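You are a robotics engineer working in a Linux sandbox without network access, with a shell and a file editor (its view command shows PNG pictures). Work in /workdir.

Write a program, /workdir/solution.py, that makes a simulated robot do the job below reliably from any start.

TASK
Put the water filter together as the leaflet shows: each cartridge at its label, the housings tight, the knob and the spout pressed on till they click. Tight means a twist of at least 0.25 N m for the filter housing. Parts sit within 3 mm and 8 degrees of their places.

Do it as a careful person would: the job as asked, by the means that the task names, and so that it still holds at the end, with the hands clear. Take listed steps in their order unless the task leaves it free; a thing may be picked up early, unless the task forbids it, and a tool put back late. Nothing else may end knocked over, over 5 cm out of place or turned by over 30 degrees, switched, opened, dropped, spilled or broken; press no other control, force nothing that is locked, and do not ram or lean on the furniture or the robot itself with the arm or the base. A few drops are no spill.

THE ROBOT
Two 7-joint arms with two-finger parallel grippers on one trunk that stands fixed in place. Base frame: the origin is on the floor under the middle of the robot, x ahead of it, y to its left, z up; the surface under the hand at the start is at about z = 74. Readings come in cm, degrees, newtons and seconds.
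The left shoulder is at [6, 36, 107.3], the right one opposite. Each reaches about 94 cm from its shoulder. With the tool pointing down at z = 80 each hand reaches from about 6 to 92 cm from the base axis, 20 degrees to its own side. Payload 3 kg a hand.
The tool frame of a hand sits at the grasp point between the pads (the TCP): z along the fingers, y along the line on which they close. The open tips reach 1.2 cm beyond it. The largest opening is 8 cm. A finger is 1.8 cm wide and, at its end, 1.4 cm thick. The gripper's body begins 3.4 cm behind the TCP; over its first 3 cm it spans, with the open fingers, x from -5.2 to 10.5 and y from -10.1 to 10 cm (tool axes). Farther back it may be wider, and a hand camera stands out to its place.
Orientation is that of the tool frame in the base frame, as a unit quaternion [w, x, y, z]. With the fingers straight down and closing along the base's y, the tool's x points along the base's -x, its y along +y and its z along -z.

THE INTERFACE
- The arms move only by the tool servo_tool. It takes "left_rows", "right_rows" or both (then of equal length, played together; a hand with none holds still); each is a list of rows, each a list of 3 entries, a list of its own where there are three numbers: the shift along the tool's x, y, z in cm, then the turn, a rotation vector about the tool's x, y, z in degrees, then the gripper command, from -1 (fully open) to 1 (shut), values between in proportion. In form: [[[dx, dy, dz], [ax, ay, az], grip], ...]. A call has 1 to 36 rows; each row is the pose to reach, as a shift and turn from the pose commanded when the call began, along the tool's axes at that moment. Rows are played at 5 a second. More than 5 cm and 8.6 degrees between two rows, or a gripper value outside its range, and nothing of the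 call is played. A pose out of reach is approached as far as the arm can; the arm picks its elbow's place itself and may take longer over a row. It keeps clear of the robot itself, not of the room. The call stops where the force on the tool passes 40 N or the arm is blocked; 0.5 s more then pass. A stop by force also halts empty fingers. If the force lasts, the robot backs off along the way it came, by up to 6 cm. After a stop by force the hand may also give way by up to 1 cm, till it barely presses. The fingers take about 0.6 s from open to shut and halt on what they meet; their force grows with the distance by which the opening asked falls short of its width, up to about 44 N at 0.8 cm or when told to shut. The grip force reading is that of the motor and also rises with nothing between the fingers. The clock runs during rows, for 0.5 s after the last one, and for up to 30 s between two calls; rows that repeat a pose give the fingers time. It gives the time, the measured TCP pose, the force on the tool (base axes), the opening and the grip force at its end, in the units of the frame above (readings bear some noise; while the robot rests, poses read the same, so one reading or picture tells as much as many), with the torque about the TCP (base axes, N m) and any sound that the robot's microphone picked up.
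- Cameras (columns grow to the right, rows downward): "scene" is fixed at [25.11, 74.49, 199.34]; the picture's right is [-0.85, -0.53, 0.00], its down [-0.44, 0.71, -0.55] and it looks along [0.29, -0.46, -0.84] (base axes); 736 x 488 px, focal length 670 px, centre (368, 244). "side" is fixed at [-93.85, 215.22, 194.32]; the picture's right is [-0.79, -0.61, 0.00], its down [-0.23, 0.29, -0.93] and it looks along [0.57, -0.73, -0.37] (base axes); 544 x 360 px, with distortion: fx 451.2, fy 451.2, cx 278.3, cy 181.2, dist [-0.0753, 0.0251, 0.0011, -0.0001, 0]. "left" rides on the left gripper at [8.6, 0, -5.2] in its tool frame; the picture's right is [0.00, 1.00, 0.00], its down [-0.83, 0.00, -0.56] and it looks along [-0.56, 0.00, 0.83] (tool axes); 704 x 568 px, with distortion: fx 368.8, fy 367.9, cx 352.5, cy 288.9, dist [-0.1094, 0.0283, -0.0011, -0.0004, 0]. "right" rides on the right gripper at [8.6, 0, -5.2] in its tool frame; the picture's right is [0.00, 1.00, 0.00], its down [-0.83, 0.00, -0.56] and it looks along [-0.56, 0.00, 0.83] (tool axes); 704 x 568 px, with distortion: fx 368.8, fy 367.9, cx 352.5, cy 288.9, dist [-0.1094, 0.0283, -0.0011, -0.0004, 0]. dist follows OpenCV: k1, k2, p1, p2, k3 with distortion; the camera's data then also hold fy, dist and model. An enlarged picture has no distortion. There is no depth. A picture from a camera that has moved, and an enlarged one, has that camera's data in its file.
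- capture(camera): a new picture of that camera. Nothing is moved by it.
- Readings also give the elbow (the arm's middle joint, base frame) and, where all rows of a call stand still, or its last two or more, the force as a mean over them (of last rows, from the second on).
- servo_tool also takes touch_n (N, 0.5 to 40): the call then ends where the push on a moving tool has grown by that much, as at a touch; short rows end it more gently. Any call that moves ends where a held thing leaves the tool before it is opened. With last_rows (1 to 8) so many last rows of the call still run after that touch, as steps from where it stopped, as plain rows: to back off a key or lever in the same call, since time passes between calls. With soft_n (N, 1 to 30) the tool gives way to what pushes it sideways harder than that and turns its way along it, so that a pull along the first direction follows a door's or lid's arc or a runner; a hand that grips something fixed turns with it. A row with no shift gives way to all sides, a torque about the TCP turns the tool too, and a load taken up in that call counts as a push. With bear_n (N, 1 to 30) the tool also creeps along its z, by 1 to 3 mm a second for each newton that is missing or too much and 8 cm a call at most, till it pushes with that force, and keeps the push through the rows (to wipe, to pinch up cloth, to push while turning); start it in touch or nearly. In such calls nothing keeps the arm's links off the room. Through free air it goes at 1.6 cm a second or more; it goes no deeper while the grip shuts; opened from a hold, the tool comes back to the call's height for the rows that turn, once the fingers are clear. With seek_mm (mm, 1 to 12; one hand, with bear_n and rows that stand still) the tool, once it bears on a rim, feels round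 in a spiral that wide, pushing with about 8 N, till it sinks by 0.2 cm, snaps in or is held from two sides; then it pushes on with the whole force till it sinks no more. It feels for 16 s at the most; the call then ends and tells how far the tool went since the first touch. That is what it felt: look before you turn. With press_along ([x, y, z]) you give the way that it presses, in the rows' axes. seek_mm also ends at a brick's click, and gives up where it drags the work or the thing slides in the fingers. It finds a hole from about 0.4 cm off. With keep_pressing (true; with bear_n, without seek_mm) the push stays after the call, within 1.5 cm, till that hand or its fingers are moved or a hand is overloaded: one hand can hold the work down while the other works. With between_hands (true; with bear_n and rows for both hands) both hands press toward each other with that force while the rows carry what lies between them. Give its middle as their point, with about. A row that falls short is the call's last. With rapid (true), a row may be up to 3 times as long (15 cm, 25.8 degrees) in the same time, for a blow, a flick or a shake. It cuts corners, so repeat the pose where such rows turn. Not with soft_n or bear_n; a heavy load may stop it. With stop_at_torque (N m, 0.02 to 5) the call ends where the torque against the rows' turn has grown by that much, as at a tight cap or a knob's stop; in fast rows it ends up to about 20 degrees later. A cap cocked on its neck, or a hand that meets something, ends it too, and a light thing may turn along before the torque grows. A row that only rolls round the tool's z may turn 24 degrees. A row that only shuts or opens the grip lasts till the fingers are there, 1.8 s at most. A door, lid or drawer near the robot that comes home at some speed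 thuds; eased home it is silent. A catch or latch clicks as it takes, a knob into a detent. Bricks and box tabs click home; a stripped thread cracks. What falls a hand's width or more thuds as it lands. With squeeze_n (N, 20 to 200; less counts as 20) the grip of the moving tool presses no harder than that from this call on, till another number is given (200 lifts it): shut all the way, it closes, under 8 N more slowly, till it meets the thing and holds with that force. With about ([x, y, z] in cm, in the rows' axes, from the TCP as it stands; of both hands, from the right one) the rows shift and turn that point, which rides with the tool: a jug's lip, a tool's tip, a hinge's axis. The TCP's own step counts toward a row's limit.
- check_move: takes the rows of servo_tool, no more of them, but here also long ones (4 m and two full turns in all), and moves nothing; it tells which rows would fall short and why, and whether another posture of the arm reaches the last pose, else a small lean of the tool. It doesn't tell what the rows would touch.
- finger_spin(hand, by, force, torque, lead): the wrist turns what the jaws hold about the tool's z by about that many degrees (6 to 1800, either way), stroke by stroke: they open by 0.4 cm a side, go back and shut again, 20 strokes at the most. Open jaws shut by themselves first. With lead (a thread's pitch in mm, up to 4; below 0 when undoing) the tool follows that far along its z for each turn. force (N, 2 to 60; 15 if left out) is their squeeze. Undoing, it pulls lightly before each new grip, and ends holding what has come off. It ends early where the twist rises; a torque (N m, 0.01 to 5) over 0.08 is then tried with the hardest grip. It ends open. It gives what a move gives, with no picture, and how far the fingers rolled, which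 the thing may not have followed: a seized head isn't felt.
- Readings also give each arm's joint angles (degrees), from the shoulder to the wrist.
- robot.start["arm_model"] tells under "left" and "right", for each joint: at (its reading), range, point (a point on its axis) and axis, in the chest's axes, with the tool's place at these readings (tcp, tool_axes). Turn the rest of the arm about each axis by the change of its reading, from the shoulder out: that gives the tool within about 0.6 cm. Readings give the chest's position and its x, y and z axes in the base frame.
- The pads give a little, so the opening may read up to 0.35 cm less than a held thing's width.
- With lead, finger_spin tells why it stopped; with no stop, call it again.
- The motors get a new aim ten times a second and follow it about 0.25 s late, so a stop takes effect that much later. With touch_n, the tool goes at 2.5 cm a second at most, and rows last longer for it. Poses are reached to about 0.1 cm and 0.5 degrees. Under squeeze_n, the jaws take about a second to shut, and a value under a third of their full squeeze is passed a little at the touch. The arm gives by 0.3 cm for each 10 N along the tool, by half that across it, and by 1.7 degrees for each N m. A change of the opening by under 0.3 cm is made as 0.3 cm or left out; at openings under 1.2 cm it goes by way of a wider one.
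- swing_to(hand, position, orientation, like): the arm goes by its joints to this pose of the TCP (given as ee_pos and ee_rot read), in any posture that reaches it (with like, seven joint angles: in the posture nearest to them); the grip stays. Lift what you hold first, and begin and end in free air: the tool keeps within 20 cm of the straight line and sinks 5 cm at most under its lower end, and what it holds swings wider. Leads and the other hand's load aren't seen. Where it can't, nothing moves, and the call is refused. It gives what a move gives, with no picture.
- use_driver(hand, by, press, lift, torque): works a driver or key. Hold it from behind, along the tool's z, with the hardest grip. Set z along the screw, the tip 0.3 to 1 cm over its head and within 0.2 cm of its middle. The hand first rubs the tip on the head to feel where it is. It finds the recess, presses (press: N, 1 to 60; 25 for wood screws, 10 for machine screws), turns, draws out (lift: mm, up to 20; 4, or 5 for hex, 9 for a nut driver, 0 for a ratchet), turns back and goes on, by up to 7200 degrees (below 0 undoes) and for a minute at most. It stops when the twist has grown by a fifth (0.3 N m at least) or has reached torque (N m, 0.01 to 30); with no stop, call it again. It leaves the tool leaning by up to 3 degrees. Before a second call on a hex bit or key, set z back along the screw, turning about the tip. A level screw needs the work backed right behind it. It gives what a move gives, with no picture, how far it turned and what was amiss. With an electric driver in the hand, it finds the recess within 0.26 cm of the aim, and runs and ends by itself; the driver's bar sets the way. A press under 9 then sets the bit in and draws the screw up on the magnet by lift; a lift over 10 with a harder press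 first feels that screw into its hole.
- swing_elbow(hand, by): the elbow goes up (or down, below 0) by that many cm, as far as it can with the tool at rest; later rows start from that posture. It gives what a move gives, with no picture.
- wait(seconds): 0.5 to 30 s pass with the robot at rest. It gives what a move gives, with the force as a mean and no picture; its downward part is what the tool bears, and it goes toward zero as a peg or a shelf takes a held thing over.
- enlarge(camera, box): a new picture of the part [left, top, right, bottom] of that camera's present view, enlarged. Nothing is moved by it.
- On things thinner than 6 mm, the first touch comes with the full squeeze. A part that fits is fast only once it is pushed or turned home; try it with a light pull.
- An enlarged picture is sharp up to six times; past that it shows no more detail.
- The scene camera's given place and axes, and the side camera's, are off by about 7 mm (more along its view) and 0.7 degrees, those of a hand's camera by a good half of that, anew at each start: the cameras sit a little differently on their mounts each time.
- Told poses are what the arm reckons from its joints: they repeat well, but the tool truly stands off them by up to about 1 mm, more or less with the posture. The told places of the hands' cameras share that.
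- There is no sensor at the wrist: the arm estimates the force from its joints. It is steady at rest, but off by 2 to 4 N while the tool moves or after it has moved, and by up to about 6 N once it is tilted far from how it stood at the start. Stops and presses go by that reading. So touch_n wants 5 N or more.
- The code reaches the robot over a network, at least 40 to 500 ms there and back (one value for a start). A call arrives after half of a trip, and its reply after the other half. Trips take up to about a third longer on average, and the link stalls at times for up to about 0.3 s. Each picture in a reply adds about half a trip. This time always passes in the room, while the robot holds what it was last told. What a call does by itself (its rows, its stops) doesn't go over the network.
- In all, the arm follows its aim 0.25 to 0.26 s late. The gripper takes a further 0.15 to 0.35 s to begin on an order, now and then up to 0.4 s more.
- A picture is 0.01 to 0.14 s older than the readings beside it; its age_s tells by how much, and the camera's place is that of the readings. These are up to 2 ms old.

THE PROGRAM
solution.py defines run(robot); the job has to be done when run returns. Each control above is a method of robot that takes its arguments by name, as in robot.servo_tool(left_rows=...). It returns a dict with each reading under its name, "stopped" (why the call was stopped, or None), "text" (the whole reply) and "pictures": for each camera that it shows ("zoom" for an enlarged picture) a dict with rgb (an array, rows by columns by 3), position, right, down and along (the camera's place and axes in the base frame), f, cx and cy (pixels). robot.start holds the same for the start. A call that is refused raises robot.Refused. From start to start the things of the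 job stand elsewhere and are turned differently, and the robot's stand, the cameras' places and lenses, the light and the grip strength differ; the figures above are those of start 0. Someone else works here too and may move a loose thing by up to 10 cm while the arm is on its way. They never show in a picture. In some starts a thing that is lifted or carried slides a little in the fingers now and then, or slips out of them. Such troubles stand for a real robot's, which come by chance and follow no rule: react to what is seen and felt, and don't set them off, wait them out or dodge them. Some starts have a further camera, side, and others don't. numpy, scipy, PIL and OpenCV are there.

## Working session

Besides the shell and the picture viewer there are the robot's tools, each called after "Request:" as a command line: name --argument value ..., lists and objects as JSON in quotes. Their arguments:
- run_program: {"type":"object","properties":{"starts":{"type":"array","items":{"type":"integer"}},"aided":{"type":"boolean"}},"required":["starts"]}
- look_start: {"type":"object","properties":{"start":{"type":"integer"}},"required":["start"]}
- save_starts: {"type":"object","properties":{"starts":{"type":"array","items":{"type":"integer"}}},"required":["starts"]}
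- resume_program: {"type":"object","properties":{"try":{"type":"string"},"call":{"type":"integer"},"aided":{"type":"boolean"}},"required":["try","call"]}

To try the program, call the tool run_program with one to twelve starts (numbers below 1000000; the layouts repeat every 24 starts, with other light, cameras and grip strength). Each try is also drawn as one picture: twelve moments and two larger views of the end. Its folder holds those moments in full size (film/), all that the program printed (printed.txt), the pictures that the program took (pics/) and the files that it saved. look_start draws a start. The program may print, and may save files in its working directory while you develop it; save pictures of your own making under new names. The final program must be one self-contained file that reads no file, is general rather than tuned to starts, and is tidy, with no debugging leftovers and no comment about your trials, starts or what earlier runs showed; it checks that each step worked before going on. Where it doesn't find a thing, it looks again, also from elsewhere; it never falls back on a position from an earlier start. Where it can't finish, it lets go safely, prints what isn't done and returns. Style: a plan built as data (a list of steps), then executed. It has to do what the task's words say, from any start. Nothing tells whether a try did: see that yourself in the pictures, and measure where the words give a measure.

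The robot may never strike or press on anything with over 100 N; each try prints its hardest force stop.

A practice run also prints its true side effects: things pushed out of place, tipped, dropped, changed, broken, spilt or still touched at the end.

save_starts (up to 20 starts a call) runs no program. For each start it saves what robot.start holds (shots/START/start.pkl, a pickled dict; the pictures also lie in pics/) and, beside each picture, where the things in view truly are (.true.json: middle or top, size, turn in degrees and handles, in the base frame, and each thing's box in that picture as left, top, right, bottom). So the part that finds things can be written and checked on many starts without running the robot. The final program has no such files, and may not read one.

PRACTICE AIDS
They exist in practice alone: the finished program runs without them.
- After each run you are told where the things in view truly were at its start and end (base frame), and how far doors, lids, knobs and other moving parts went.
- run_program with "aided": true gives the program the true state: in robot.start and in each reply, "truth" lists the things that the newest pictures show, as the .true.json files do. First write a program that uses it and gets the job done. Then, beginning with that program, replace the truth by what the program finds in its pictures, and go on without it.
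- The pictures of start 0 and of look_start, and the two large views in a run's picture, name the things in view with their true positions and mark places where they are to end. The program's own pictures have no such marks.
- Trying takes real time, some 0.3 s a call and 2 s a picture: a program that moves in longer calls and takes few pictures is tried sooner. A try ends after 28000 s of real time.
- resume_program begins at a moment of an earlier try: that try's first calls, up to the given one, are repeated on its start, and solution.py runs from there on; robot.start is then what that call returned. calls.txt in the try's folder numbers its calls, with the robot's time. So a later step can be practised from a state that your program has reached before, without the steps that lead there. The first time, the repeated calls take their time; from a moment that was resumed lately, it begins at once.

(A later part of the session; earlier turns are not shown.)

```bash
cd /workdir && cat src/50_parts.py src/60_scene.py
```

```text
# ----------------------------------------------------------------------------------- the parts
# A part's axes: z along its axis, toward the end that is up when it is fitted; from its middle.

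def surface(cylinder):
    ring = cylinder.radius * spokes(12 if cylinder.radius > 1 else 4) @ swing(Z, cylinder.axis).T
    return np.vstack([cylinder.centre + along * cylinder.axis + ring
                      for along in np.linspace(-cylinder.half, cylinder.half, int(cylinder.half * 1.2) + 2)])


@dataclass(eq=False)
class Kind(Shape):
    """A kind of part."""
    radius: float
    half: float
    colour: int                 # what it is spotted by
    anchors: np.ndarray         # where that colour is
    hole: float = 0.0           # the radius of a ring's hole
    reversible: bool = False
    holds: tuple = (0.0,)       # where along its axis it may be gripped; the first is for fitting it
    slant: int = 0              # how far the fingers may lean from its axis for that

    @cached_property
    def balls(self):
        """Points on its surface, as balls of no size."""
        return np.pad(np.vstack([surface(solid) for solid in self.solids]), ((0, 0), (0, 1)))


def turned(walls, seams=(), holes=()):
    """The outline of a round part: its walls (radius, low, high), seams between colours, and holes in its ends."""
    def outline(eye):
        pieces = [flanks(eye, 0 * Z, radius, low, high, int(2 * (high - low)) + 1) for radius, low, high in walls]
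        for radius, z in ((walls[0][0], walls[0][1]), (walls[-1][0], walls[-1][2])):
            pieces.append(rim(eye, z * Z, radius, -1 if z * (eye[2] - z) > 0 else 1))
        pieces += [rim(eye, z * Z, radius, 1) for radius, z in seams]
        pieces += [rim(eye, z * Z, radius, count=int(8 + 12 * radius)) for radius, z in holes
                   if np.sign(z) * unit(eye - z * Z)[2] > 0.3]
        return join(pieces)
    return outline


def cartridge(name, colour):
    return Kind(name, skin_of(band(1.85, (-3.7, -2, 0, 2, 3.7), colour, 1), face(4.75, (0.9, 1.6), WHITE, 0.5),
                              face(-4.75, (0.9, 1.6), WHITE, 0.5)),
                turned([(1.88, -4.75, -4.15), (1.85, -4.15, 4.15), (1.88, 4.15, 4.75)], [(1.87, -4.15), (1.87, 4.15)],
                       [(0.55, -4.6), (0.55, 4.6)]),
                [post(-4.75 * Z, 1.9, 9.5)], 1.9, 4.75, colour, np.outer((-2.5, 0, 2.5), Z), reversible=True,
                holds=(3.0, 0.0, -3.0), slant=30)


CARTRIDGES = [cartridge("sediment cartridge", YELLOW), cartridge("carbon cartridge", BLACK),
              cartridge("mineral cartridge", GREEN)]

HOUSING = Kind("housing",
               skin_of(band(2.8, (4.2, 5.3), BLUE, 1), face(5.65, (1, 2.5), BLUE, 1), face(-5.65, (2.3,), GLASS, 0.2),
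                       band(2.6, (-5.2, -3.5, -1, 2), GLASS, 1.2)),
               turned([(2.79, -5.62, 4.0), (2.86, 4.0, 5.3), (2.77, 5.3, 5.6)], [(2.86, 4.0)]),
               [post(-5.62 * Z, 2.9, 11.24)], 2.9, 5.62, BLUE, [4.75 * Z], holds=(4.6, 1.5, -1.5, -4.3))

KNOB = Kind("knob", skin_of(band(1.35, (-0.8, 0, 0.8), BLUE, 1), face(1.1, (0.7, 1.25), BLUE, 0.7), face(-1.1, (0.8, 1.25), BLUE, 0.7)),
            turned([(1.365, -1.01, 1.0)]), [post(-1.1 * Z, 1.4, 2.2)], 1.4, 1.1, BLUE, [0 * Z], holds=(0.9, 0.0, -0.5), slant=30)


def collar(colour, ground):
    """The chrome collar as it looks on a ground."""
    zones = ((1.3, 1.65), colour, 1), ((0.75,), ground, 0.3), ((2.2,), ground, 0.7)
    return Kind("collar", skin_of(*[face(z, *zone) for z, zone in product((-0.7, 0.7), zones)]),
                turned([(1.78, -0.68, 0.68)], holes=list(product((1.11, 1.8), (-0.61, 0.61)))),
                [post(-0.7 * Z, 1.8, 1.4)], 1.8, 0.7, colour, [0.7 * Z], hole=1.15, reversible=True, holds=(0.9, 0.3), slant=30)


COLLAR, COLLAR_ON_BASE = collar(PALE, WOOD), collar(TINTED, WHITE)

SEAL = Kind("seal", skin_of(face(0.2, (2.55, 2.75), RED, 1), face(-0.2, (2.55, 2.75), RED, 1)),
            turned([(2.9, -0.13, 0.13)]),
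            [post(-0.2 * Z, 2.9, 0.4)], 2.9, 0.2, RED, [0.2 * Z], hole=2.4, reversible=True,
            holds=(1.11, 0.7, 0.3))
SEAL_WALL = 2.58

SPOUT_LINE = np.array([(0, 0, -8.1), *[(0, -3.6 * (1 - np.cos(a)), 3.9 + 3.6 * np.sin(a)) for a in np.linspace(0, np.pi, 9)],
                       (0, -7.2, 2.4)])
SPOUT_GRIP = np.array([0, -0.45, 5.6])
TUBE, TUBE_RUNS = join([segment(start, end, int(2 * length(end - start))) for start, end in zip(SPOUT_LINE, SPOUT_LINE[1:])])


def spout_outline(eye):
    across = unit(np.cross(eye - TUBE, TUBE_RUNS))
    return join([(TUBE + side * across, 0.7 * TUBE_RUNS) for side in (-0.6, 0.6)] + [rim(eye, SPOUT_LINE[0], 0.6, 1, 24)])


def chrome(some, ups):
    """The skin of some of the spout's tube. It mirrors the table, but for where it faces up."""
    patches = []
    for up in ups:
        points, aside = TUBE[some] + 0.3 * up, unit(np.cross(TUBE_RUNS[some], up))
        patches += [patch([points + off * aside, points - off * aside], up, colour, weight)
                    for off, colour, weight in ((0.25, PALE, 1), (1.2, WOOD, 0.5))]
    return skin_of(*patches)


SPOUT = Kind("spout", chrome(np.s_[::2], (X, -X)), spout_outline,
             [rod(start, end, 0.6) for start, end in zip(SPOUT_LINE, SPOUT_LINE[1:])], 0.6, 8.1, PALE, TUBE[1::3],
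             holds=(2, -1, -4, -7))
ARCH = chrome(TUBE[:, 2] > 6.2, [Z])


@dataclass(eq=False)
class Thing:
    shape: Shape
    pose: Pose

    def solids(self):
        return [solid.moved(self.pose) for solid in self.shape.solids]

    @property
    def balls(self):
        return np.pad(self.pose.place(self.shape.balls[:, :3]), ((0, 0), (0, 1)))

    @property
    def tilt(self):
        return angle_between(self.pose.R[:, 2], Z)


def seeds(kind, views, solids, low, high):
    """Places between two corners where the views agree on the kind's colour, the likeliest first."""
    heights = TABLE + (np.arange(0.4, 5.6, 0.55) if kind.hole or kind is SPOUT else np.arange(1, 2 * kind.half + 5, 1.2))
    grid = np.stack(np.meshgrid(np.arange(low[0], high[0], 0.5), np.arange(low[1], high[1], 0.5), heights, indexing="ij"), -1)
    total, looks = np.zeros((2, *grid.shape[:3]), np.float32)
    for view in views:
        shares, seen = view.shades(grid.astype(np.float32), kind.colour)
        total += shares * seen
        looks += seen
    off = np.hypot(*np.mgrid[-4:4.1:0.5, -4:4.1:0.5])
    zones = [(off < 0.6, 1), (abs(off - 1.8) < 0.3, -1.3)] if kind is SPOUT else [(off < 1.1, 1)]
    if kind.hole:
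        zones = [((kind.hole < off) & (off < kind.radius), 1), (abs(off - kind.radius - 0.6) < 0.3, -0.7), (off < kind.hole - 0.4, -0.3)]
    votes = cv2.filter2D(total / (looks + 0.7), -1, sum(weight * zone / zone.sum() for zone, weight in zones))
    points, votes = grid[votes > 0.15], votes[votes > 0.15]
    for solid in solids:
        if isinstance(solid, Box) or solid.radius > kind.hole:
            free = solid.distance(points) > -0.2
            points, votes = points[free], votes[free]
    while len(points):
        seed = points[votes.argmax()]
        yield seed
        apart = length((points - seed) * (1, 1, 0.6)) > 2.2
        points, votes = points[apart], votes[apart]


def gap_under(kind, poses, solids):
    """How far a part is from what it should rest on, at each of a stack of poses."""
    return clearances(*carried(poses, kind.balls), solids).min(1, initial=5)


def rating(kind, views, solids):
    """Rates poses by their likeness, less for being sunk into things or afloat over them."""
    def rate(poses):
        gap = gap_under(kind, poses, solids)
        return likeness(poses, kind.skin, views)[0] - 0.3 * np.maximum(-gap - 0.25, 0) - 0.15 * np.maximum(gap - 0.3, 0)
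    return rate


def refit(kind, pose, views, solids):
    """The pose fitted to the part's edges, and the share of them found; less if it neither stands nor lies level."""
    tilting = min(12 / kind.half, 12)
    if kind is SPOUT:
        pose, share = fit_outline(pose, kind.outline, views, (0.6, 0.6, 0.6, 4, 4, 6), (0.5, 0.4, 0.3, 0.2, 0.15), solids)
        return pose.shifted(-np.clip(gap_under(kind, stack([pose]), solids), -0.3, 0.3) * Z), share
    pose, share = fit_outline(pose, kind.outline, views, (0.6, 0.6, 0.6, tilting, tilting, FIXED), (0.5, 0.4, 0.3, 0.2, 0.15), solids)
    axis = pose.R[:, 2] * (-1 if kind.reversible and pose.R[2, 2] < 0 else 1)
    flat = unit(axis * (1, 1, 0))
    standing = (np.eye(3) if axis[2] > 0 else DOWN, kind.half, (0.3, 0.3, FIXED, FIXED, FIXED, FIXED))
    lying = (np.stack([np.cross(Z, flat), Z, flat], 1), kind.radius - 0.05, (0.3, FIXED, 0.3, FIXED, tilting, FIXED))
    for (R, height, spread), floor in product((standing, lying), (TABLE, BOARD_TOP, PEG_SHOULDER, BASE_TOP)):
        if angle_between(axis, R[:, 2]) < 3 + 0.8 * tilting and abs(floor + height - pose.p[2]) < 0.4:
            rested = fit_outline(Pose(np.append(pose.p[:2], floor + height), R), kind.outline, views, spread, (0.3, 0.2, 0.15), solids)
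            if rested[1] > share - 0.15:
                return rested
    return Pose(pose.p, swing(Z, axis)), share - 0.15


def hollow_end(pose, views, solids):
    """Which end of the knob shows its dark hole: 1 the upper, -1 the lower."""
    hollow = {}
    for end in (1, -1):
        contrasts = [(0.25, 0.05)]
        for view in views:
            points = pose.place(np.vstack([0.15 * spokes(6), 0.9 * spokes(12)]) + end * KNOB.half * Z)
            tones, seen = view.tones(points)
            facing = end * pose.R[:, 2] @ unit(view.pose.p - pose.p)
            if seen.all() and facing > 0.25 and unhidden(points, view.pose.p, solids).all():
                contrasts.append((np.median(tones[6:, 2]) - tones[:6, 2].mean(), facing ** 2))
        values, weights = np.array(contrasts).T
        hollow[end] = np.average(values, weights=weights)
    return max(hollow, key=hollow.get)


def judged(kind, pose, views, solids):
    """The pose refitted, and its quality: over 1 for a part that is plainly there."""
    pose, share = refit(kind, pose, views, solids)
    if kind is KNOB and hollow_end(pose, views, solids) > 0:
        pose = Pose(pose.p, pose.R @ DOWN)
    return pose, share + rating(kind, views, solids)(stack([pose]))[0]


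def standing_spout(foot, lean, views, solids):
    """The pose and quality of the spout, if it stands in the hole at foot and leans so far toward its mouth."""
    def fitted(yaw):
        hub = level(*foot, yaw)
        pose, share = fit_outline(hub.nudged(np.r_[0 * Z, lean * X]).times(level(*SPOUT.half * Z)), SPOUT.outline, views,
                                  (0.05, 0.05, FIXED, 0.8, 0.8, 8), (0.6, 0.5, 0.4, 0.3, 0.2, 0.15), solids, hub)
        return pose, share + 0.12 + likeness(stack([pose]), ARCH, views)[0][0]

    solids = [solid for solid in solids if solid.distance(foot) < 30]
    return best_of(map(fitted, range(0, 360, 12)))


def restings(kind):
    """The ways in which a part may stand or lie."""
    if kind is SPOUT:
        return [turn(yaw * Z) @ turn(side * Y) for yaw, side in product(range(0, 360, 10), (-90, 90))]
    return [swing(Z, axis) for axis in ([Z] if kind.hole else [Z, -Z, *spokes(24)])]


def search(kind, views, solids, low, high):
    """The pose and quality of the likeliest part of this kind between two corners."""
    tilting = min(30 / kind.half, 15)
    best = (None, 0.0)
    for seed in islice(seeds(kind, views, solids, low, high), 8):
        near = [solid for solid in solids if solid.distance(seed) < 2 * kind.half + 5]
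        seeing = sorted((view for view in views if view.shows(view.project(seed))), key=lambda view: length(view.pose.p - seed))[:6]
        rate = rating(kind, seeing, near)
        starts = [Pose(seed + rise * Z - R @ anchor, R) for rise, anchor, R in product((-1, 0, 1), kind.anchors, restings(kind))]
        ratings, tried = rate(stack(starts)), []
        for k in np.argsort(-ratings):
            if len(tried) < 4 and ratings[k] > 0.15 and all(angle_between(starts[k].R[:, 2], axis) > 35 for axis in tried):
                tried.append(starts[k].R[:, 2])
                pose, score = climb(starts[k], rate, (0.6, 0.6, 0.6, tilting, tilting, 8 * (kind is SPOUT)))
                if score > max(0.45, best[1] - 0.8):
                    best = best_of([best, judged(kind, pose, seeing, solids)])
        if best[1] > 1.45:
            break
    return best


# ----------------------------------------------------------------------------------- the scene

ON_LEVEL = (0.6, 0.6, FIXED, FIXED, FIXED, 3)
BASE_REACHES = (0.7, 0.5, 0.3, 0.2, 0.12, 0.1)
PLAIN = 1.15
STOCK = [HOUSING] * 3 + CARTRIDGES + [KNOB, SPOUT, COLLAR] + [SEAL] * 3


class Scene:
    """Where things are. The poses of fitted parts are in the base's axes."""

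    def __init__(self):
        self.fixtures = {}
        self.loose = []
        self.fitted = []

    @property
    def base(self):
        return self.fixtures[BASE]

    def parts(self, without=None):
        fitted = [Thing(part.shape, self.base.times(part.pose)) for part in self.fitted if part is not without]
        return fitted + [part for part in self.loose if part is not without]

    def solids(self, without=None):
        things = [Thing(shape, pose) for shape, pose in self.fixtures.items()] + self.parts(without)
        return [solid for thing in things for solid in thing.solids()]

    def masked(self, views, without=None):
        """The views with all other parts set aside."""
        bodies = [surface(part.solids()[-1]) for part in self.parts(without)]
        return [view.without(bodies) for view in views]

    def spot_base(self, views):
        pose, score = spot(BASE.skin, views, lattice(np.arange(48, 92, 1), np.arange(-28, 24, 1.5), (BASE_TOP,)), np.arange(-135, -44, 6))
        if score < 0.6:
            raise Setback("the base is not in sight")
        self.fixtures[BASE] = pose

    def find_base(self, views):
        """Finds the base where it was, or else anywhere on the table."""
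        try:
            self.track_base(self.masked(views), [])
        except Setback:
            self.spot_base(views)
            self.track_base(self.masked(views), [])

    def spot_labels(self, views):
        """The base's pose, near where it was, by the colours in and round its labels."""
        shifts = np.arange(-2.4, 2.5, 0.3)
        return spot(LABEL_SKIN, views, self.base.p + lattice(shifts, shifts, (0,)), bearing(self.base.R[:, 0]) + np.array([-3, 0, 3]))[0]

    def calibrate(self, arm, close, far):
        """Finds how the hand's camera sits: roughly from where each close view puts the labels, then by their edges."""
        arm.remount(np.zeros(6))
        rows, places = [], []
        for view in close:
            sight = self.base.place(LABELS[1]) - view.pose.p
            rows.append(np.hstack([np.eye(2), (np.outer(sight / sight[2], view.pose.R[2]) - view.pose.R)[:2, :2]]))
            places.append(self.spot_labels([view]).place(LABELS[1])[:2])
        arm.remount(np.pad(np.linalg.lstsq(np.vstack(rows), np.concatenate(places), rcond=None)[0][2:], (0, 4)))
        pose = self.spot_labels(close)
        for views in (close, close + far):
            pose, share = fit_outline(pose, BASE.outline, views, (1, 1, 0.03, FIXED, FIXED, 3), BASE_REACHES, calibrate=True)
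        if share < 0.6:
            raise Setback(f"the {arm.name} camera could not be calibrated")
        self.fixtures[BASE] = Pose(np.append(pose.p[:2], BASE_TOP), pose.R)
        centre_camera(arm, close)

    def track_base(self, views, solids):
        def fitted(start):
            return fit_outline(start, BASE.outline, views, ON_LEVEL, BASE_REACHES, solids)

        pose, share = fitted(self.base)
        if share < 0.8 and (moved := fitted(self.spot_labels(views)))[1] > share + 0.1:
            pose, share = moved
        if share < 0.55:
            raise Setback("the base is not where it was")
        self.fixtures[BASE] = pose

    def read_labels(self, views):
        """The cartridge that belongs on each neck, by its label's colour."""
        def share(kind, label):
            shares, seen = join([view.shades(self.base.place(label + frame(3.3, 0.7, 0.5)), kind.colour) for view in views])
            return shares[seen].mean()

        return max(permutations(CARTRIDGES), key=lambda kinds: sum(map(share, kinds, LABELS)))

    def find_fixtures(self, views):
        x, y, _ = self.base.p
        for shape, xs, ys, z, yaws in (
                (ROOM, np.arange(90, 130, 1), np.arange(-90, -40, 1), TABLE, [0]),
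                (LEAFLET, np.arange(x + 5, x + 35, 1.5), np.arange(y - 20, y + 20, 2), TABLE, np.arange(-110, -69, 5)),
                (SEAL_BOARD, np.arange(48, 92, 2), np.arange(y + 15, y + 55, 2), BOARD_TOP, np.arange(-130, -49, 10)),
                (SPOUT_BOARD, np.arange(48, 92, 2), np.arange(y - 55, y - 15, 2), BOARD_TOP, np.arange(-130, -49, 10))):
            pose, score = spot(shape.skin, views, lattice(xs, ys, (z,)), yaws)
            if score < 0.6:
                raise Setback(f"the {shape.name} is not in sight")
            self.fixtures[shape] = pose

    def refit_fixtures(self, views):
        for shape in (ROOM, LEAFLET, SEAL_BOARD, SPOUT_BOARD):
            self.fixtures[shape] = fit_outline(self.fixtures[shape], shape.outline, views, ON_LEVEL, (1, 0.7, 0.5, 0.3))[0]

    def find_parts(self, views):
        """Finds all parts that are not fitted."""
        self.loose, wanted = [], list(STOCK)
        for part in self.fitted:
            wanted.remove(part.shape)
        for kind in wanted:
            pose, quality = self.find(kind, self.masked(views), self.solids(), (30, self.fixtures[ROOM].p[1]), (self.fixtures[ROOM].p[0], 66))
            if quality > PLAIN - 0.15:
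                self.loose.append(Thing(kind, pose))

    def find(self, kind, views, solids, low, high):
        """The pose and quality of the likeliest part of a kind between two corners, or at one of its own places."""
        if kind is SPOUT:
            for foot, lean in ((self.fixtures[SPOUT_BOARD].place(HOLDER), 0), (self.base.place(SOCKET), 3)):
                if (found := standing_spout(foot, lean, views, solids))[1] > PLAIN:
                    return found
            views = [view.without([self.base.place(lattice((-16, 16), (-6.5, 6.5), (-3.5, 0)))]) for view in views]
        found = search(kind, views, solids, low, high)
        if kind is COLLAR and found[1] < PLAIN and any(part.shape is HOUSING for part in self.fitted):
            pose, quality = search(COLLAR_ON_BASE, views, solids, self.base.p - (9, 17, 0), self.base.p + (9, 17, 0))
            found = best_of([found, (pose, quality + 0.1)])
        return found

    def track(self, part, views):
        """Finds a part again at or near its place."""
        kind, views = part.shape, self.masked(views, part)
        if kind is SPOUT:
            board, share = fit_outline(self.fixtures[SPOUT_BOARD], SPOUT_BOARD.outline, views, ON_LEVEL, (0.7, 0.5, 0.3, 0.2), self.solids())
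            if share > 0.35:
                self.fixtures[SPOUT_BOARD] = board
        solids = self.solids(part)
        pose, quality = self.find(kind, views, solids, part.pose.p - 6, part.pose.p + 6)
        if kind is not SPOUT or part.tilt > 10:
            pose, quality = best_of([(pose, quality), judged(kind, part.pose, views, solids)])
        if quality < PLAIN:
            raise Setback(f"the {kind.name} is not where it was")
        part.pose = pose

    def confirm(self, part, view):
        """Corrects a part's place by a picture from just above it."""
        kind, views, solids = part.shape, self.masked([view], part), self.solids(part)
        if kind is SPOUT and part.tilt < 10:
            pose, share = part.pose, likeness(stack([part.pose]), ARCH, views)[0][0] - 0.2
        else:
            spread = (0.3, 0.3, FIXED, FIXED, FIXED, 4 if 20 < part.tilt < 160 else FIXED)
            pose, share = fit_outline(part.pose, kind.outline, views, spread, (0.5, 0.35, 0.25, 0.15, 0.1), solids, level(*part.pose.p))
        if share < 0.3 or length(pose.p - part.pose.p) > 0.7:
            raise Setback(f"the {kind.name} is not where it was")
        part.pose = pose

    def check_seat(self, part, views):
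        """Sees that a seal or a cartridge sits at its place."""
        kind, seat, solids = part.shape, self.base.times(part.pose), self.solids(part)
        askew = [seat.nudged(np.r_[0.4 * low + 0.7 * Z, 14 * np.cross(Z, low)]) for low in spokes(6)] + [seat.shifted(1.3 * Z)]
        pose, share = best_of(fit_outline(start, kind.outline, views, (0.3, 0.3, 0.4, 5, 5, FIXED), (0.5, 0.4, 0.3, 0.2, 0.15, 0.1), solids)
                              for start in [seat] + askew * (kind is SEAL))
        if share < (0.5 if kind is SEAL else 0.25) or length(pose.p - seat.p) > 0.35 or length(turn_vector(seat.R.T @ pose.R)) > 6:
            raise Setback(f"the {kind.name} does not sit at its place")


def see_held(arm, view):
    """Corrects how the held part sits between the fingers; it may have slid there."""
    kind = arm.held.shape
    spread = {SEAL: (0.15, 0.03, 0.2, 3, 4, FIXED), SPOUT: (0.1, 0.03, 0.05, 1, 2, FIXED)}.get(kind, (0.4, 0.03, 0.4, FIXED, 5, FIXED))

    def fitted(x, z, angle):
        hub = arm.pose.nudged(np.array([x, 0, z, 0, angle, 0]))
        return fit_outline(hub.times(arm.held.pose), kind.outline, [view], spread, (0.6, 0.45, 0.3, 0.2, 0.12, 0.1), hub=hub)

    pose, share = fitted(0, 0, 0)
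    if share < 0.7 and kind is not SPOUT:
        slid = best_of(fitted(*slide) for slide in product((-1, 0, 1), (0, 0.8, 1.6, 2.4), (-8, 0, 8)))
        if slid[1] > share + 0.25:
            pose, share = slid
    if share > 0.3:
        arm.held.pose = arm.pose.inverse().times(pose)
    elif kind is not SPOUT:
        raise Setback(f"the {kind.name} is not seen in the fingers")


def at_rest(kind, pose):
    """The pose in which a part comes to rest on the table when it is let go of in this one."""
    axis = pose.R[:, 2]
    if abs(axis[2]) > 0.7:
        return Pose(np.append(pose.p[:2], TABLE + kind.half), swing(axis, np.sign(axis[2]) * Z) @ pose.R)
    return Pose(np.append(pose.p[:2], TABLE + kind.radius), swing(axis, unit(axis * (1, 1, 0))) @ pose.R)
```

```bash
cd /workdir && cat src/70_planning.py src/80_fitting.py
```

```text
# ------------------------------------------------------------------------------------ planning

RISES = (0, 2.5, 6)
TWISTS = np.arange(0, 360, 7.5)
WORK_PLACE = (48, 0)
STROKE = 1.6            # in radii of the part that is rolled


class Grip(NamedTuple):
    """The tool's pose in a part's axes, how far the fingers open for it, and how ill it serves."""
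    pose: Pose
    opening: float
    cost: float = 0.0


class Move(NamedTuple):
    """One arm meets a part at one pose of its tool, opened so far, and leaves it at another."""
    cost: float
    arm: Arm
    part: Thing
    opening: float
    pick: Pose
    put: Pose


def about_z(pose, twists):
    """The stack of this pose turned about z by each angle."""
    turns = turn(np.outer(twists, Z))
    return Pose(turns @ pose.p, turns @ pose.R)


def backed(place, R, back):
    """The tool's pose with these axes, drawn back from place along its fingers."""
    return Pose(place - back * R[:, 2], R)


def spout_grips(final, up):
    """Grips on the spout's bend from above, or on its shank from the side that is up as it lies."""
    if final:
        return [Grip(Pose(SPOUT_GRIP, tool_axes(-90, pitch)), 2.6) for pitch in range(-20, 21, 10)]
    found = []
    for pitch, hold, spare in product(range(40, 121, 10), SPOUT.holds, (0, 0.15, 0.3)):
        R = tool_axes(bearing(-up), pitch)
        back = (tip_depth(tool_axes(0, pitch - 90)) - SPOUT.radius + spare) / np.sin(np.radians(pitch))
        found.append(Grip(backed(hold * Z, R, back), 2.6, 15 * spare))
    return found


def seal_grips(final):
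    """Grips on the seal's wall, with one finger inside it."""
    options = [(0, SEAL.holds[0])] if final else product(range(-40, 41, 20), SEAL.holds)
    return [Grip(backed(side * SEAL_WALL * Y, tool_axes(0, pitch), hold), 1.7, 4 * hold + abs(pitch) / 20)
            for (pitch, hold), side in product(options, (-1, 1))]


def round_grips(kind, final):
    """Grips across a round part, and on the two ends of a short one."""
    opening = 2 * kind.radius + 1.4
    options = product(range(-kind.slant, kind.slant + 1, 10), kind.holds[:1], (0,)) if final else product(
        range(-180, 180, 10), kind.holds, (0, 0.5, 0.9) if kind.half < 2 else (0, 0.8))
    found = [Grip(backed(hold * Z, tool_axes(0, pitch), back), opening, 5 * back * abs(np.sin(np.radians(pitch))) * (kind.half > 2))
             for pitch, hold, back in options if hold * np.cos(np.radians(pitch)) + back < max(1.0, 2 * kind.half)]
    if 1 < kind.half < 2 and not final:
        found.append(Grip(Pose(-0.3 * X, np.stack([Y, Z, X], 1)), opening))
    return found


def grips(part, final):
    """The grips that keep the hand's body off a part; with final, only those from which it can be fitted."""
    kind = part.shape
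    found = spout_grips(final, part.pose.R[2]) if kind is SPOUT else seal_grips(final) if kind is SEAL else round_grips(kind, final)
    return [grip for grip in found if clearances(*carried(stack([grip.pose]), BODY_BALLS), kind.solids).min() > -0.1]


def best_picks(arm, part, options, solids):
    """For each grip that the arm can take: its cost, the grip and the tool's pose; the cheapest first."""
    kind = part.shape
    ends = [part.pose, Pose(part.pose.p, part.pose.R @ DOWN)][:1 + kind.reversible]
    found = {}
    for end, (number, grip) in product(ends, enumerate(options)):
        local = about_z(grip.pose, [0] if kind is SPOUT else TWISTS)
        places, turns = end.place(local.p), end.R @ local.R
        for k in np.flatnonzero((turns[:, 2, 2] < -0.45) & (abs(turns[:, 2, 1]) < 0.52)):
            found.setdefault(grip.opening, []).append((number, Pose(places[k], turns[k])))
    picks = []
    for opening, some in found.items():
        poses = stack([pose for _, pose in some])
        costs = arm.strain(poses, solids, opening, RISES) + 6 * abs(poses.R[:, 2, 1]) + (arm.chain.twist(poses) / 120) ** 2
        picks += [(cost + options[number].cost, number, pose) for cost, (number, pose) in zip(costs, some) if cost < np.inf]
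    best = {}
    for cost, number, pose in sorted(picks, key=lambda pick: pick[0]):
        best.setdefault(number, (cost, options[number], pose))
    return list(best.values())


def fittings(arm, kind, grip, seat, solids):
    """The tool's poses that put a part so gripped at its seat, and their costs; the camera should face the labels."""
    local = about_z(grip.pose, [0] if kind is SPOUT else TWISTS)
    poses = Pose(seat.place(local.p), seat.R @ local.R)
    return poses, arm.strain(poses, solids, grip.opening - 0.5, RISES) + 1.5 * (1 + poses.R[:, :, 0] @ seat.R[:, 1])


def stagings(arm, kind, grip, places, solids):
    """The tool's poses that set a part so gripped on the table, standing if that can be, and their costs."""
    slack = 26 if kind.half < 2 else 2
    poses, costs = [], []
    for lean in range(-70, 71, 10):
        part = Pose(0 * Z, tool_axes(0, lean)).times(grip.pose.inverse())
        tilt = angle_between(part.R[:, 2], Z)
        tilt = min(tilt, 180 - tilt) if kind.reversible else tilt
        if min(tilt, abs(tilt - 90)) <= slack and (kind is not SPOUT if tilt < 45 else not kind.hole):
            height = TABLE - part.place(kind.balls[:, :3])[:, 2].min()
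            if kind.hole:
                height = max(height, TABLE + tip_depth(tool_axes(0, lean)))
            for place, twist in product(places, TWISTS[::2]):
                poses.append(Pose(np.append(place[:2], height) - turn(twist * Z) @ (part.p * (1, 1, 0)), tool_axes(twist, lean)))
                crosswise = abs((turn(twist * Z) @ part.R[:, 2])[0])
                costs.append(place[2] + (tilt / 10 if tilt < 45 else 12 + abs(tilt - 90) / 10 + 3 * crosswise))
    if not poses:
        return None, np.array([np.inf])
    poses = stack(poses)
    return poses, arm.strain(poses, solids, grip.opening, RISES[::2]) + costs + (arm.chain.twist(poses) / 150) ** 2


def room_at(places, solids):
    """How far these places on the table are from all that stands on it."""
    points = places * (1, 1, 0) + (TABLE + 1.5) * Z
    return np.min([gaps for solid in solids if (gaps := solid.distance(points)).max() > 2], 0)


def free_places(scene, part):
    """A few roomy places on the table for both arms to reach: x, y and a cost."""
    places = lattice(np.arange(42, 56, 3), np.arange(-16, 17, 4), (0,))
    room = room_at(places, scene.solids(part))
    places[:, 2] = 6 * ramp(room, 12, 5) + length(places[:, :2] - WORK_PLACE) / 12
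    return places[np.argsort(places[:, 2] + 99 * (room < 4.5))[:2]]


def carrying_moves(scene, arm, part, options, endings):
    """Moves that begin with one of these grips and end at the best of the poses that endings gives for it."""
    solids, found = scene.solids(part), []
    for cost, grip, pick in best_picks(arm, part, options, solids):
        if all(cost < move.cost - 1 for move in found):
            puts, costs = endings(grip, pick, solids)
            k = costs.argmin()
            if costs[k] < np.inf:
                found.append(Move(cost + costs[k], arm, part, grip.opening, pick, puts.item(k)))
    return found


def mending_moves(scene, arm, part, seat):
    """The fingers at the low and the high side of a seal that lies askew on its neck, and then on either side of the neck."""
    off = (part.pose.p - seat.p) * (1, 1, 0)
    if part.shape is not SEAL or length(off) > 2.2:
        return []
    opening, low = 2 * SEAL.radius + 0.8, unit(off + 3 * part.pose.R[:, 2] * (1, 1, 0))
    picks = Pose(np.tile([*part.pose.p[:2], BASE_TOP + TIP + 0.15], (len(TWISTS), 1)), turn(np.outer(TWISTS, Z)) @ DOWN)
    costs = arm.strain(picks, scene.solids(part), opening, RISES) + 15 * abs(picks.R[:, :, 0] @ low)
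    k = (costs + (arm.chain.twist(picks) / 120) ** 2).argmin()
    return [Move(costs[k], arm, part, opening, picks.item(k), picks.item(k).shifted(-off))] if costs[k] < np.inf else []


def moves_to_seat(scene, arm, part, seat):
    if part.shape is SEAL and part.tilt > 1:
        return []
    return carrying_moves(scene, arm, part, grips(part, True),
                          lambda grip, pick, solids: fittings(arm, part.shape, grip, seat, solids))


def standing_moves(scene, arm, part, seat):
    """Moves that take the fallen spout by its shank and stand it in the socket, pointing wherever there is room."""
    def standings(grip, pick, solids):
        local = about_z(grip.pose, TWISTS)
        poses = Pose(seat.place(local.p), seat.R @ local.R)
        return poses, arm.strain(poses, solids, grip.opening, RISES) + abs(wrap(TWISTS)) / 60 + blocked

    if part.shape is not SPOUT:
        return []
    spouts = stack([seat.nudged(np.r_[0 * Z, twist * Z]) for twist in TWISTS])
    gaps = clearances(*carried(spouts, SPOUT.balls[SPOUT.balls[:, 2] > 0]), scene.solids(part)).min(1)
    blocked = np.where(gaps < 2, np.inf, 0)
    return carrying_moves(scene, arm, part, grips(part, False), standings)


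def moves_to_table(scene, arm, part):
    places = free_places(scene, part)
    return carrying_moves(scene, arm, part, grips(part, False),
                          lambda grip, pick, solids: stagings(arm, part.shape, grip, places, solids))


def hopping_moves(scene, arm, part):
    """Short moves that take a seal across its outside and lay it on the table nearby."""
    def landings(grip, pick, solids):
        shifts = np.vstack([reach * spokes(18) for reach in (7, 10, 13, 17)])
        turns = np.tile(pick.R, (len(shifts), 1, 1))
        puts = Pose((pick.p + shifts) * (1, 1, 0) + (TABLE + tip_depth(pick.R) + 0.25) * Z, turns)
        costs = length(shifts) / 2 + length(puts.p[:, :2] - WORK_PLACE) / 7 + 20 * ramp(room_at(puts.p, solids), 5, 3)
        costs += arm.strain(puts, solids, grip.opening, RISES)
        for share in (0.25, 0.5, 0.75):
            costs += arm.strain(Pose(pick.p + share * shifts + RISES[1] * Z, turns), solids, grip.opening) / 3
        return puts, costs

    across = [Grip(Pose((0.25 + abs(pitch) / 75) * Z, tool_axes(0, pitch)), 2 * SEAL.radius + 0.9, abs(pitch) / 10)
              for pitch in range(-20, 21, 10)]
    return carrying_moves(scene, arm, part, across, landings) if part.shape is SEAL else []


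def strokes_to_grip(scene, arm, part, way):
    """How many strokes roll a lying part along way till it can be gripped; None if it meets something first."""
    kind, solids = part.shape, scene.solids(part)
    now = clearances(*carried(stack([level(0, 0, 0)]), part.balls), solids)[0]
    for strokes in range(1, 6):
        rolled = Thing(kind, part.pose.shifted(strokes * STROKE / 2 * kind.radius * way))
        if (clearances(*carried(stack([level(0, 0, 0)]), rolled.balls), solids)[0] < np.minimum(now, 0) - 0.4).any():
            return None
        if best_picks(arm, rolled, grips(part, False), solids):
            return strokes
    return None


def fingertips_at(points):
    """The stack of tool poses, leaning and turned in many ways, that put the lowest corner of the shut fingers at these points."""
    leans = [0 * Z] + [lean * heading(side) for lean in (20, 35, 50) for side in range(0, 360, 30)]
    turns = np.array([turn(lean) @ tool_axes(twist) for lean, twist in product(leans, TWISTS[::2])])
    corners = (turns @ (np.tanh(-10 * turns[:, 2]) * (0.9, 1.3, TIP))[..., None])[..., 0]
    return Pose(np.vstack([point - corners for point in points]), np.tile(turns, (len(points), 1, 1)))


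def rolling_moves(scene, arm, part):
    """Strokes of the fingertips over a lying part that roll it out of a tight place."""
    kind, axis, solids, found = part.shape, part.pose.R[:, 2], scene.solids(part), []
    if kind.half < 2 or kind is SPOUT or abs(axis[2]) > 0.3:
        return found
    for way in np.outer((1, -1), unit(np.cross(Z, axis))):
        strokes = strokes_to_grip(scene, arm, part, way)
        if strokes is None:
            continue
        picks = fingertips_at(part.pose.p + kind.radius * (0.95 * Z - 0.3 * way) + np.outer((-0.4, 0, 0.4), kind.half * axis))
        puts = picks.shifted(STROKE * kind.radius * way)
        costs = arm.strain(picks, solids, 0, RISES) + 2 * abs(picks.R[:, :, 1] @ way) + abs(part.pose.local(picks.p)[:, 2]) / 2
        live = costs < np.inf
        costs[live] += arm.strain(puts.item(live), solids, 0, RISES) if live.any() else 0
        k = costs.argmin()
        if costs[k] < np.inf:
            found.append(Move(costs[k] + 5 * strokes, arm, part, 0, picks.item(k), puts.item(k)))
    return found


def viewpoints(arm, points, solids, hiding, count):
    """Poses from which the arm's camera sees these points well, from different sides."""
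    target = points.mean(0)
    options = lattice((21, 27, 35, 45), np.arange(-90, 136, 22.5), (15, 30, 45))
    poses = stack([viewpoint(target, *option) for option in options])
    eyes = poses.p + poses.R @ CAMERA_PLACE
    costs = arm.strain(poses, solids, FULL_OPENING) + options[:, 0] / 6 + abs(options[:, 2] - 32) / 20 + (options[:, 1] / 90) ** 2
    costs[clearances(*carried(poses, finger_balls(FULL_OPENING)), solids).min(1) < 2.5] = np.inf
    for k in np.flatnonzero(costs < np.inf):
        costs[k] += 10 * (1 - unhidden(points, eyes[k], hiding).mean())
    chosen = []
    while len(chosen) < count and costs.min() < np.inf:
        k = costs.argmin()
        chosen.append(poses.item(k))
        costs = costs + 8 * ramp(angle_between(eyes - target, eyes[k] - target), 42, 10)
    return chosen


# ---------------------------------------------------------------------- what the hands do close up

def take_firmly(arm, kind):
    for _ in range(6):
        arm.grip(0, squeeze_n=40)
        if arm.read("gripper_force") > 10:
            break
    arm.pause()
    if not max(2 * min(kind.radius, kind.half) - 0.6, 0.3) < arm.width < 2 * kind.radius + 0.3:
        raise Setback(f"the fingers missed the {kind.name}")


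def take_low(arm, kind):
    """Pinches something thin, with the fingertips as low as they go."""
    arm.line(arm.pose.shifted(0.12 * arm.pose.R[:, 2]))
    take_firmly(arm, kind)


def take_lightly(arm):
    """Closes just so far that the soft ring is held and stays round."""
    opening = 2 * SEAL.radius - 0.07
    for _ in range(16):
        arm.grip(opening, squeeze_n=200)
        if arm.read("gripper_force") < 3.5:
            arm.pause()
        force = arm.read("gripper_force")
        if 0.7 < force < 3.5:
            return
        opening += 0.013 if force > 2 else -0.017
        arm.grip(opening + 0.6)
    raise Setback("the seal could not be held")


def work_down(arm, goal, low):
    """Pushes a seal's low side in to its neck, then strokes the high side down off the neck's rim."""
    arm.line(goal, step=0.3, touch_n=8)
    arm.grip(2 * SEAL.radius - 0.05, squeeze_n=200)
    arm.grip(2 * SEAL.radius + 0.6)
    arm.line(goal.shifted(2.3 * Z), step=0.8)
    arm.grip(5.3)
    arm.line(goal.shifted(0.5 * low + 2.3 * Z))
    arm.line(goal.shifted(0.5 * low + 0.3 * Z), step=0.2, touch_n=5)
    arm.line(arm.pose.shifted(-0.55 * low), step=0.04, bear_n=7, press_along=downward(arm))
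    arm.line(arm.pose.shifted(RISES[-1] * Z), step=1.2)


def let_go(arm, rise):
    arm.held = None
    arm.grip(max(arm.source.opening - 0.3, arm.width))
    arm.line(arm.pose.shifted(rise * way_up(arm.pose.R)), step=1.2)


def aim(arm, put, target):
    """The tool's pose near put that brings the held part's axis and middle to target's."""
    axis = put.R @ arm.held.pose.R[:, 2]
    R = swing(axis, np.sign(axis @ target.R[:, 2]) * target.R[:, 2]) @ put.R
    return Pose(target.p - R @ arm.held.pose.p, R)


def downward(arm):
    return (arm.pose.R.T @ -Z).tolist()


def lower(arm, goal):
    """Lowers the tool toward goal and a little beyond, till it touches; gives its height over goal."""
    arm.line(goal.shifted(-0.5 * Z), step=0.4, touch_n=6)
    check_hold(arm)
    return arm.pose.p[2] - goal.p[2]


def check_hold(arm):
    if arm.lost_hold or arm.width < 0.3:
        raise Setback(f"the {arm.held.shape.name} slipped out of the fingers")


def slip_on(arm, goal):
    """Lowers the held part onto its place, feeling for the way where it meets a rim; gives the tool's pose there."""
    rest = goal.times(arm.held.pose).p[2]
    for _ in range(3):
        if lower(arm, goal) > 0.4:
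            with suppress(Setback):
                see_held(arm, arm.look())
        over = arm.pose.times(arm.held.pose).p[2] - rest
        if over < 0.4:
            return arm.pose.shifted(-over * Z)
        arm.play([arm.pose] * 4, bear_n=8, seek_mm=4, press_along=downward(arm))
        goal = arm.pose.shifted((rest - arm.pose.times(arm.held.pose).p[2]) * Z)
    raise Setback(f"the {arm.held.shape.name} does not go on")


def slip_in(arm, goal):
    """Lowers the spout at goal, and then at one place after another round it, till its foot goes into the hole."""
    if lower(arm, goal) < 1.7:
        return
    for shift in np.vstack([0.35 * spokes(6), 0.7 * spokes(10)]):
        above = goal.shifted((arm.pose.p[2] + 2.5 - goal.p[2]) * Z)
        arm.play(arm.along([arm.pose, above, above.shifted(shift)], 1, 6))
        if lower(arm, goal.shifted(shift)) < 1.7:
            return
    raise Setback("the spout does not go in")


def lay_round(arm, goal):
    """Brings a seal as far down over its neck as the finger inside it lets it."""
    arm.line(goal, step=0.5, touch_n=7)
    arm.settle(goal)
    check_hold(arm)


def screw_on(arm, goal):
    goal = slip_on(arm, goal)
    for _ in range(4):
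        arm.order("finger_spin", hand=arm.name, by=720, force=25, torque=0.4, lead=3)
        arm.opening = arm.width
        tight = "rose to the torque" in arm.reply["text"]
        if tight:
            break
    if tight and arm.pose.p[2] > goal.p[2] - 0.3:
        arm.order("finger_spin", hand=arm.name, by=-720, force=35, torque=0.8, lead=-3)
        take_firmly(arm, HOUSING)
        arm.line(arm.pose.shifted(10 * Z), step=0.8, touch_n=12)
        arm.unwind()
        raise Setback("the housing sits cocked on its neck")
    let_go(arm, 8)
    arm.unwind()
    if not tight:
        raise Setback("the housing does not get tight")


def press_on(arm, goal):
    arm.clicked = False
    (slip_in if arm.held.shape is SPOUT else slip_on)(arm, goal)
    for force in (25, 30):
        arm.play([arm.pose] * 15, bear_n=force, press_along=downward(arm))
        if arm.clicked:
            return
    raise Setback(f"the {arm.held.shape.name} does not click")


class Step(NamedTuple):
    """One part to fit. Heights are counted from its seat, where its middle ends in the base's axes."""
    panel: int          # on the leaflet
    name: str
    kind: Kind          # None for the cartridge that the label at this seat asks for
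    seat: np.ndarray
    entry: float        # the height at which it is just clear of what it goes on
    rest: float         # the height to which it is lowered
    fit: Callable


PLAN = [
    *[Step(2, f"seal round neck {k + 1}", SEAL, NECKS[k] + 0.2 * Z, 2.8, 2.9, lay_round) for k in (2, 1, 0)],
    *[Step(3, f"cartridge at label {k + 1}", None, NECKS[k] + 4.75 * Z, 2.8, 0, slip_on) for k in (0, 1, 2)],
    *[Step(4, f"housing tight on neck {k + 1}", HOUSING, NECKS[k] + 6.05 * Z, 9.1, 0.75, screw_on) for k in (0, 1, 2)],
    Step(5, "knob clicked on its stem", KNOB, STEM + 1.1 * Z, 1.6, 0.3, press_on),
    Step(6, "collar over the socket", COLLAR, SOCKET + 0.7 * Z, 2.2, 0.1, slip_on),
    Step(7, "spout clicked into the socket", SPOUT, SOCKET + 8.1 * Z, 2.2, 0.1, press_on),
]
```

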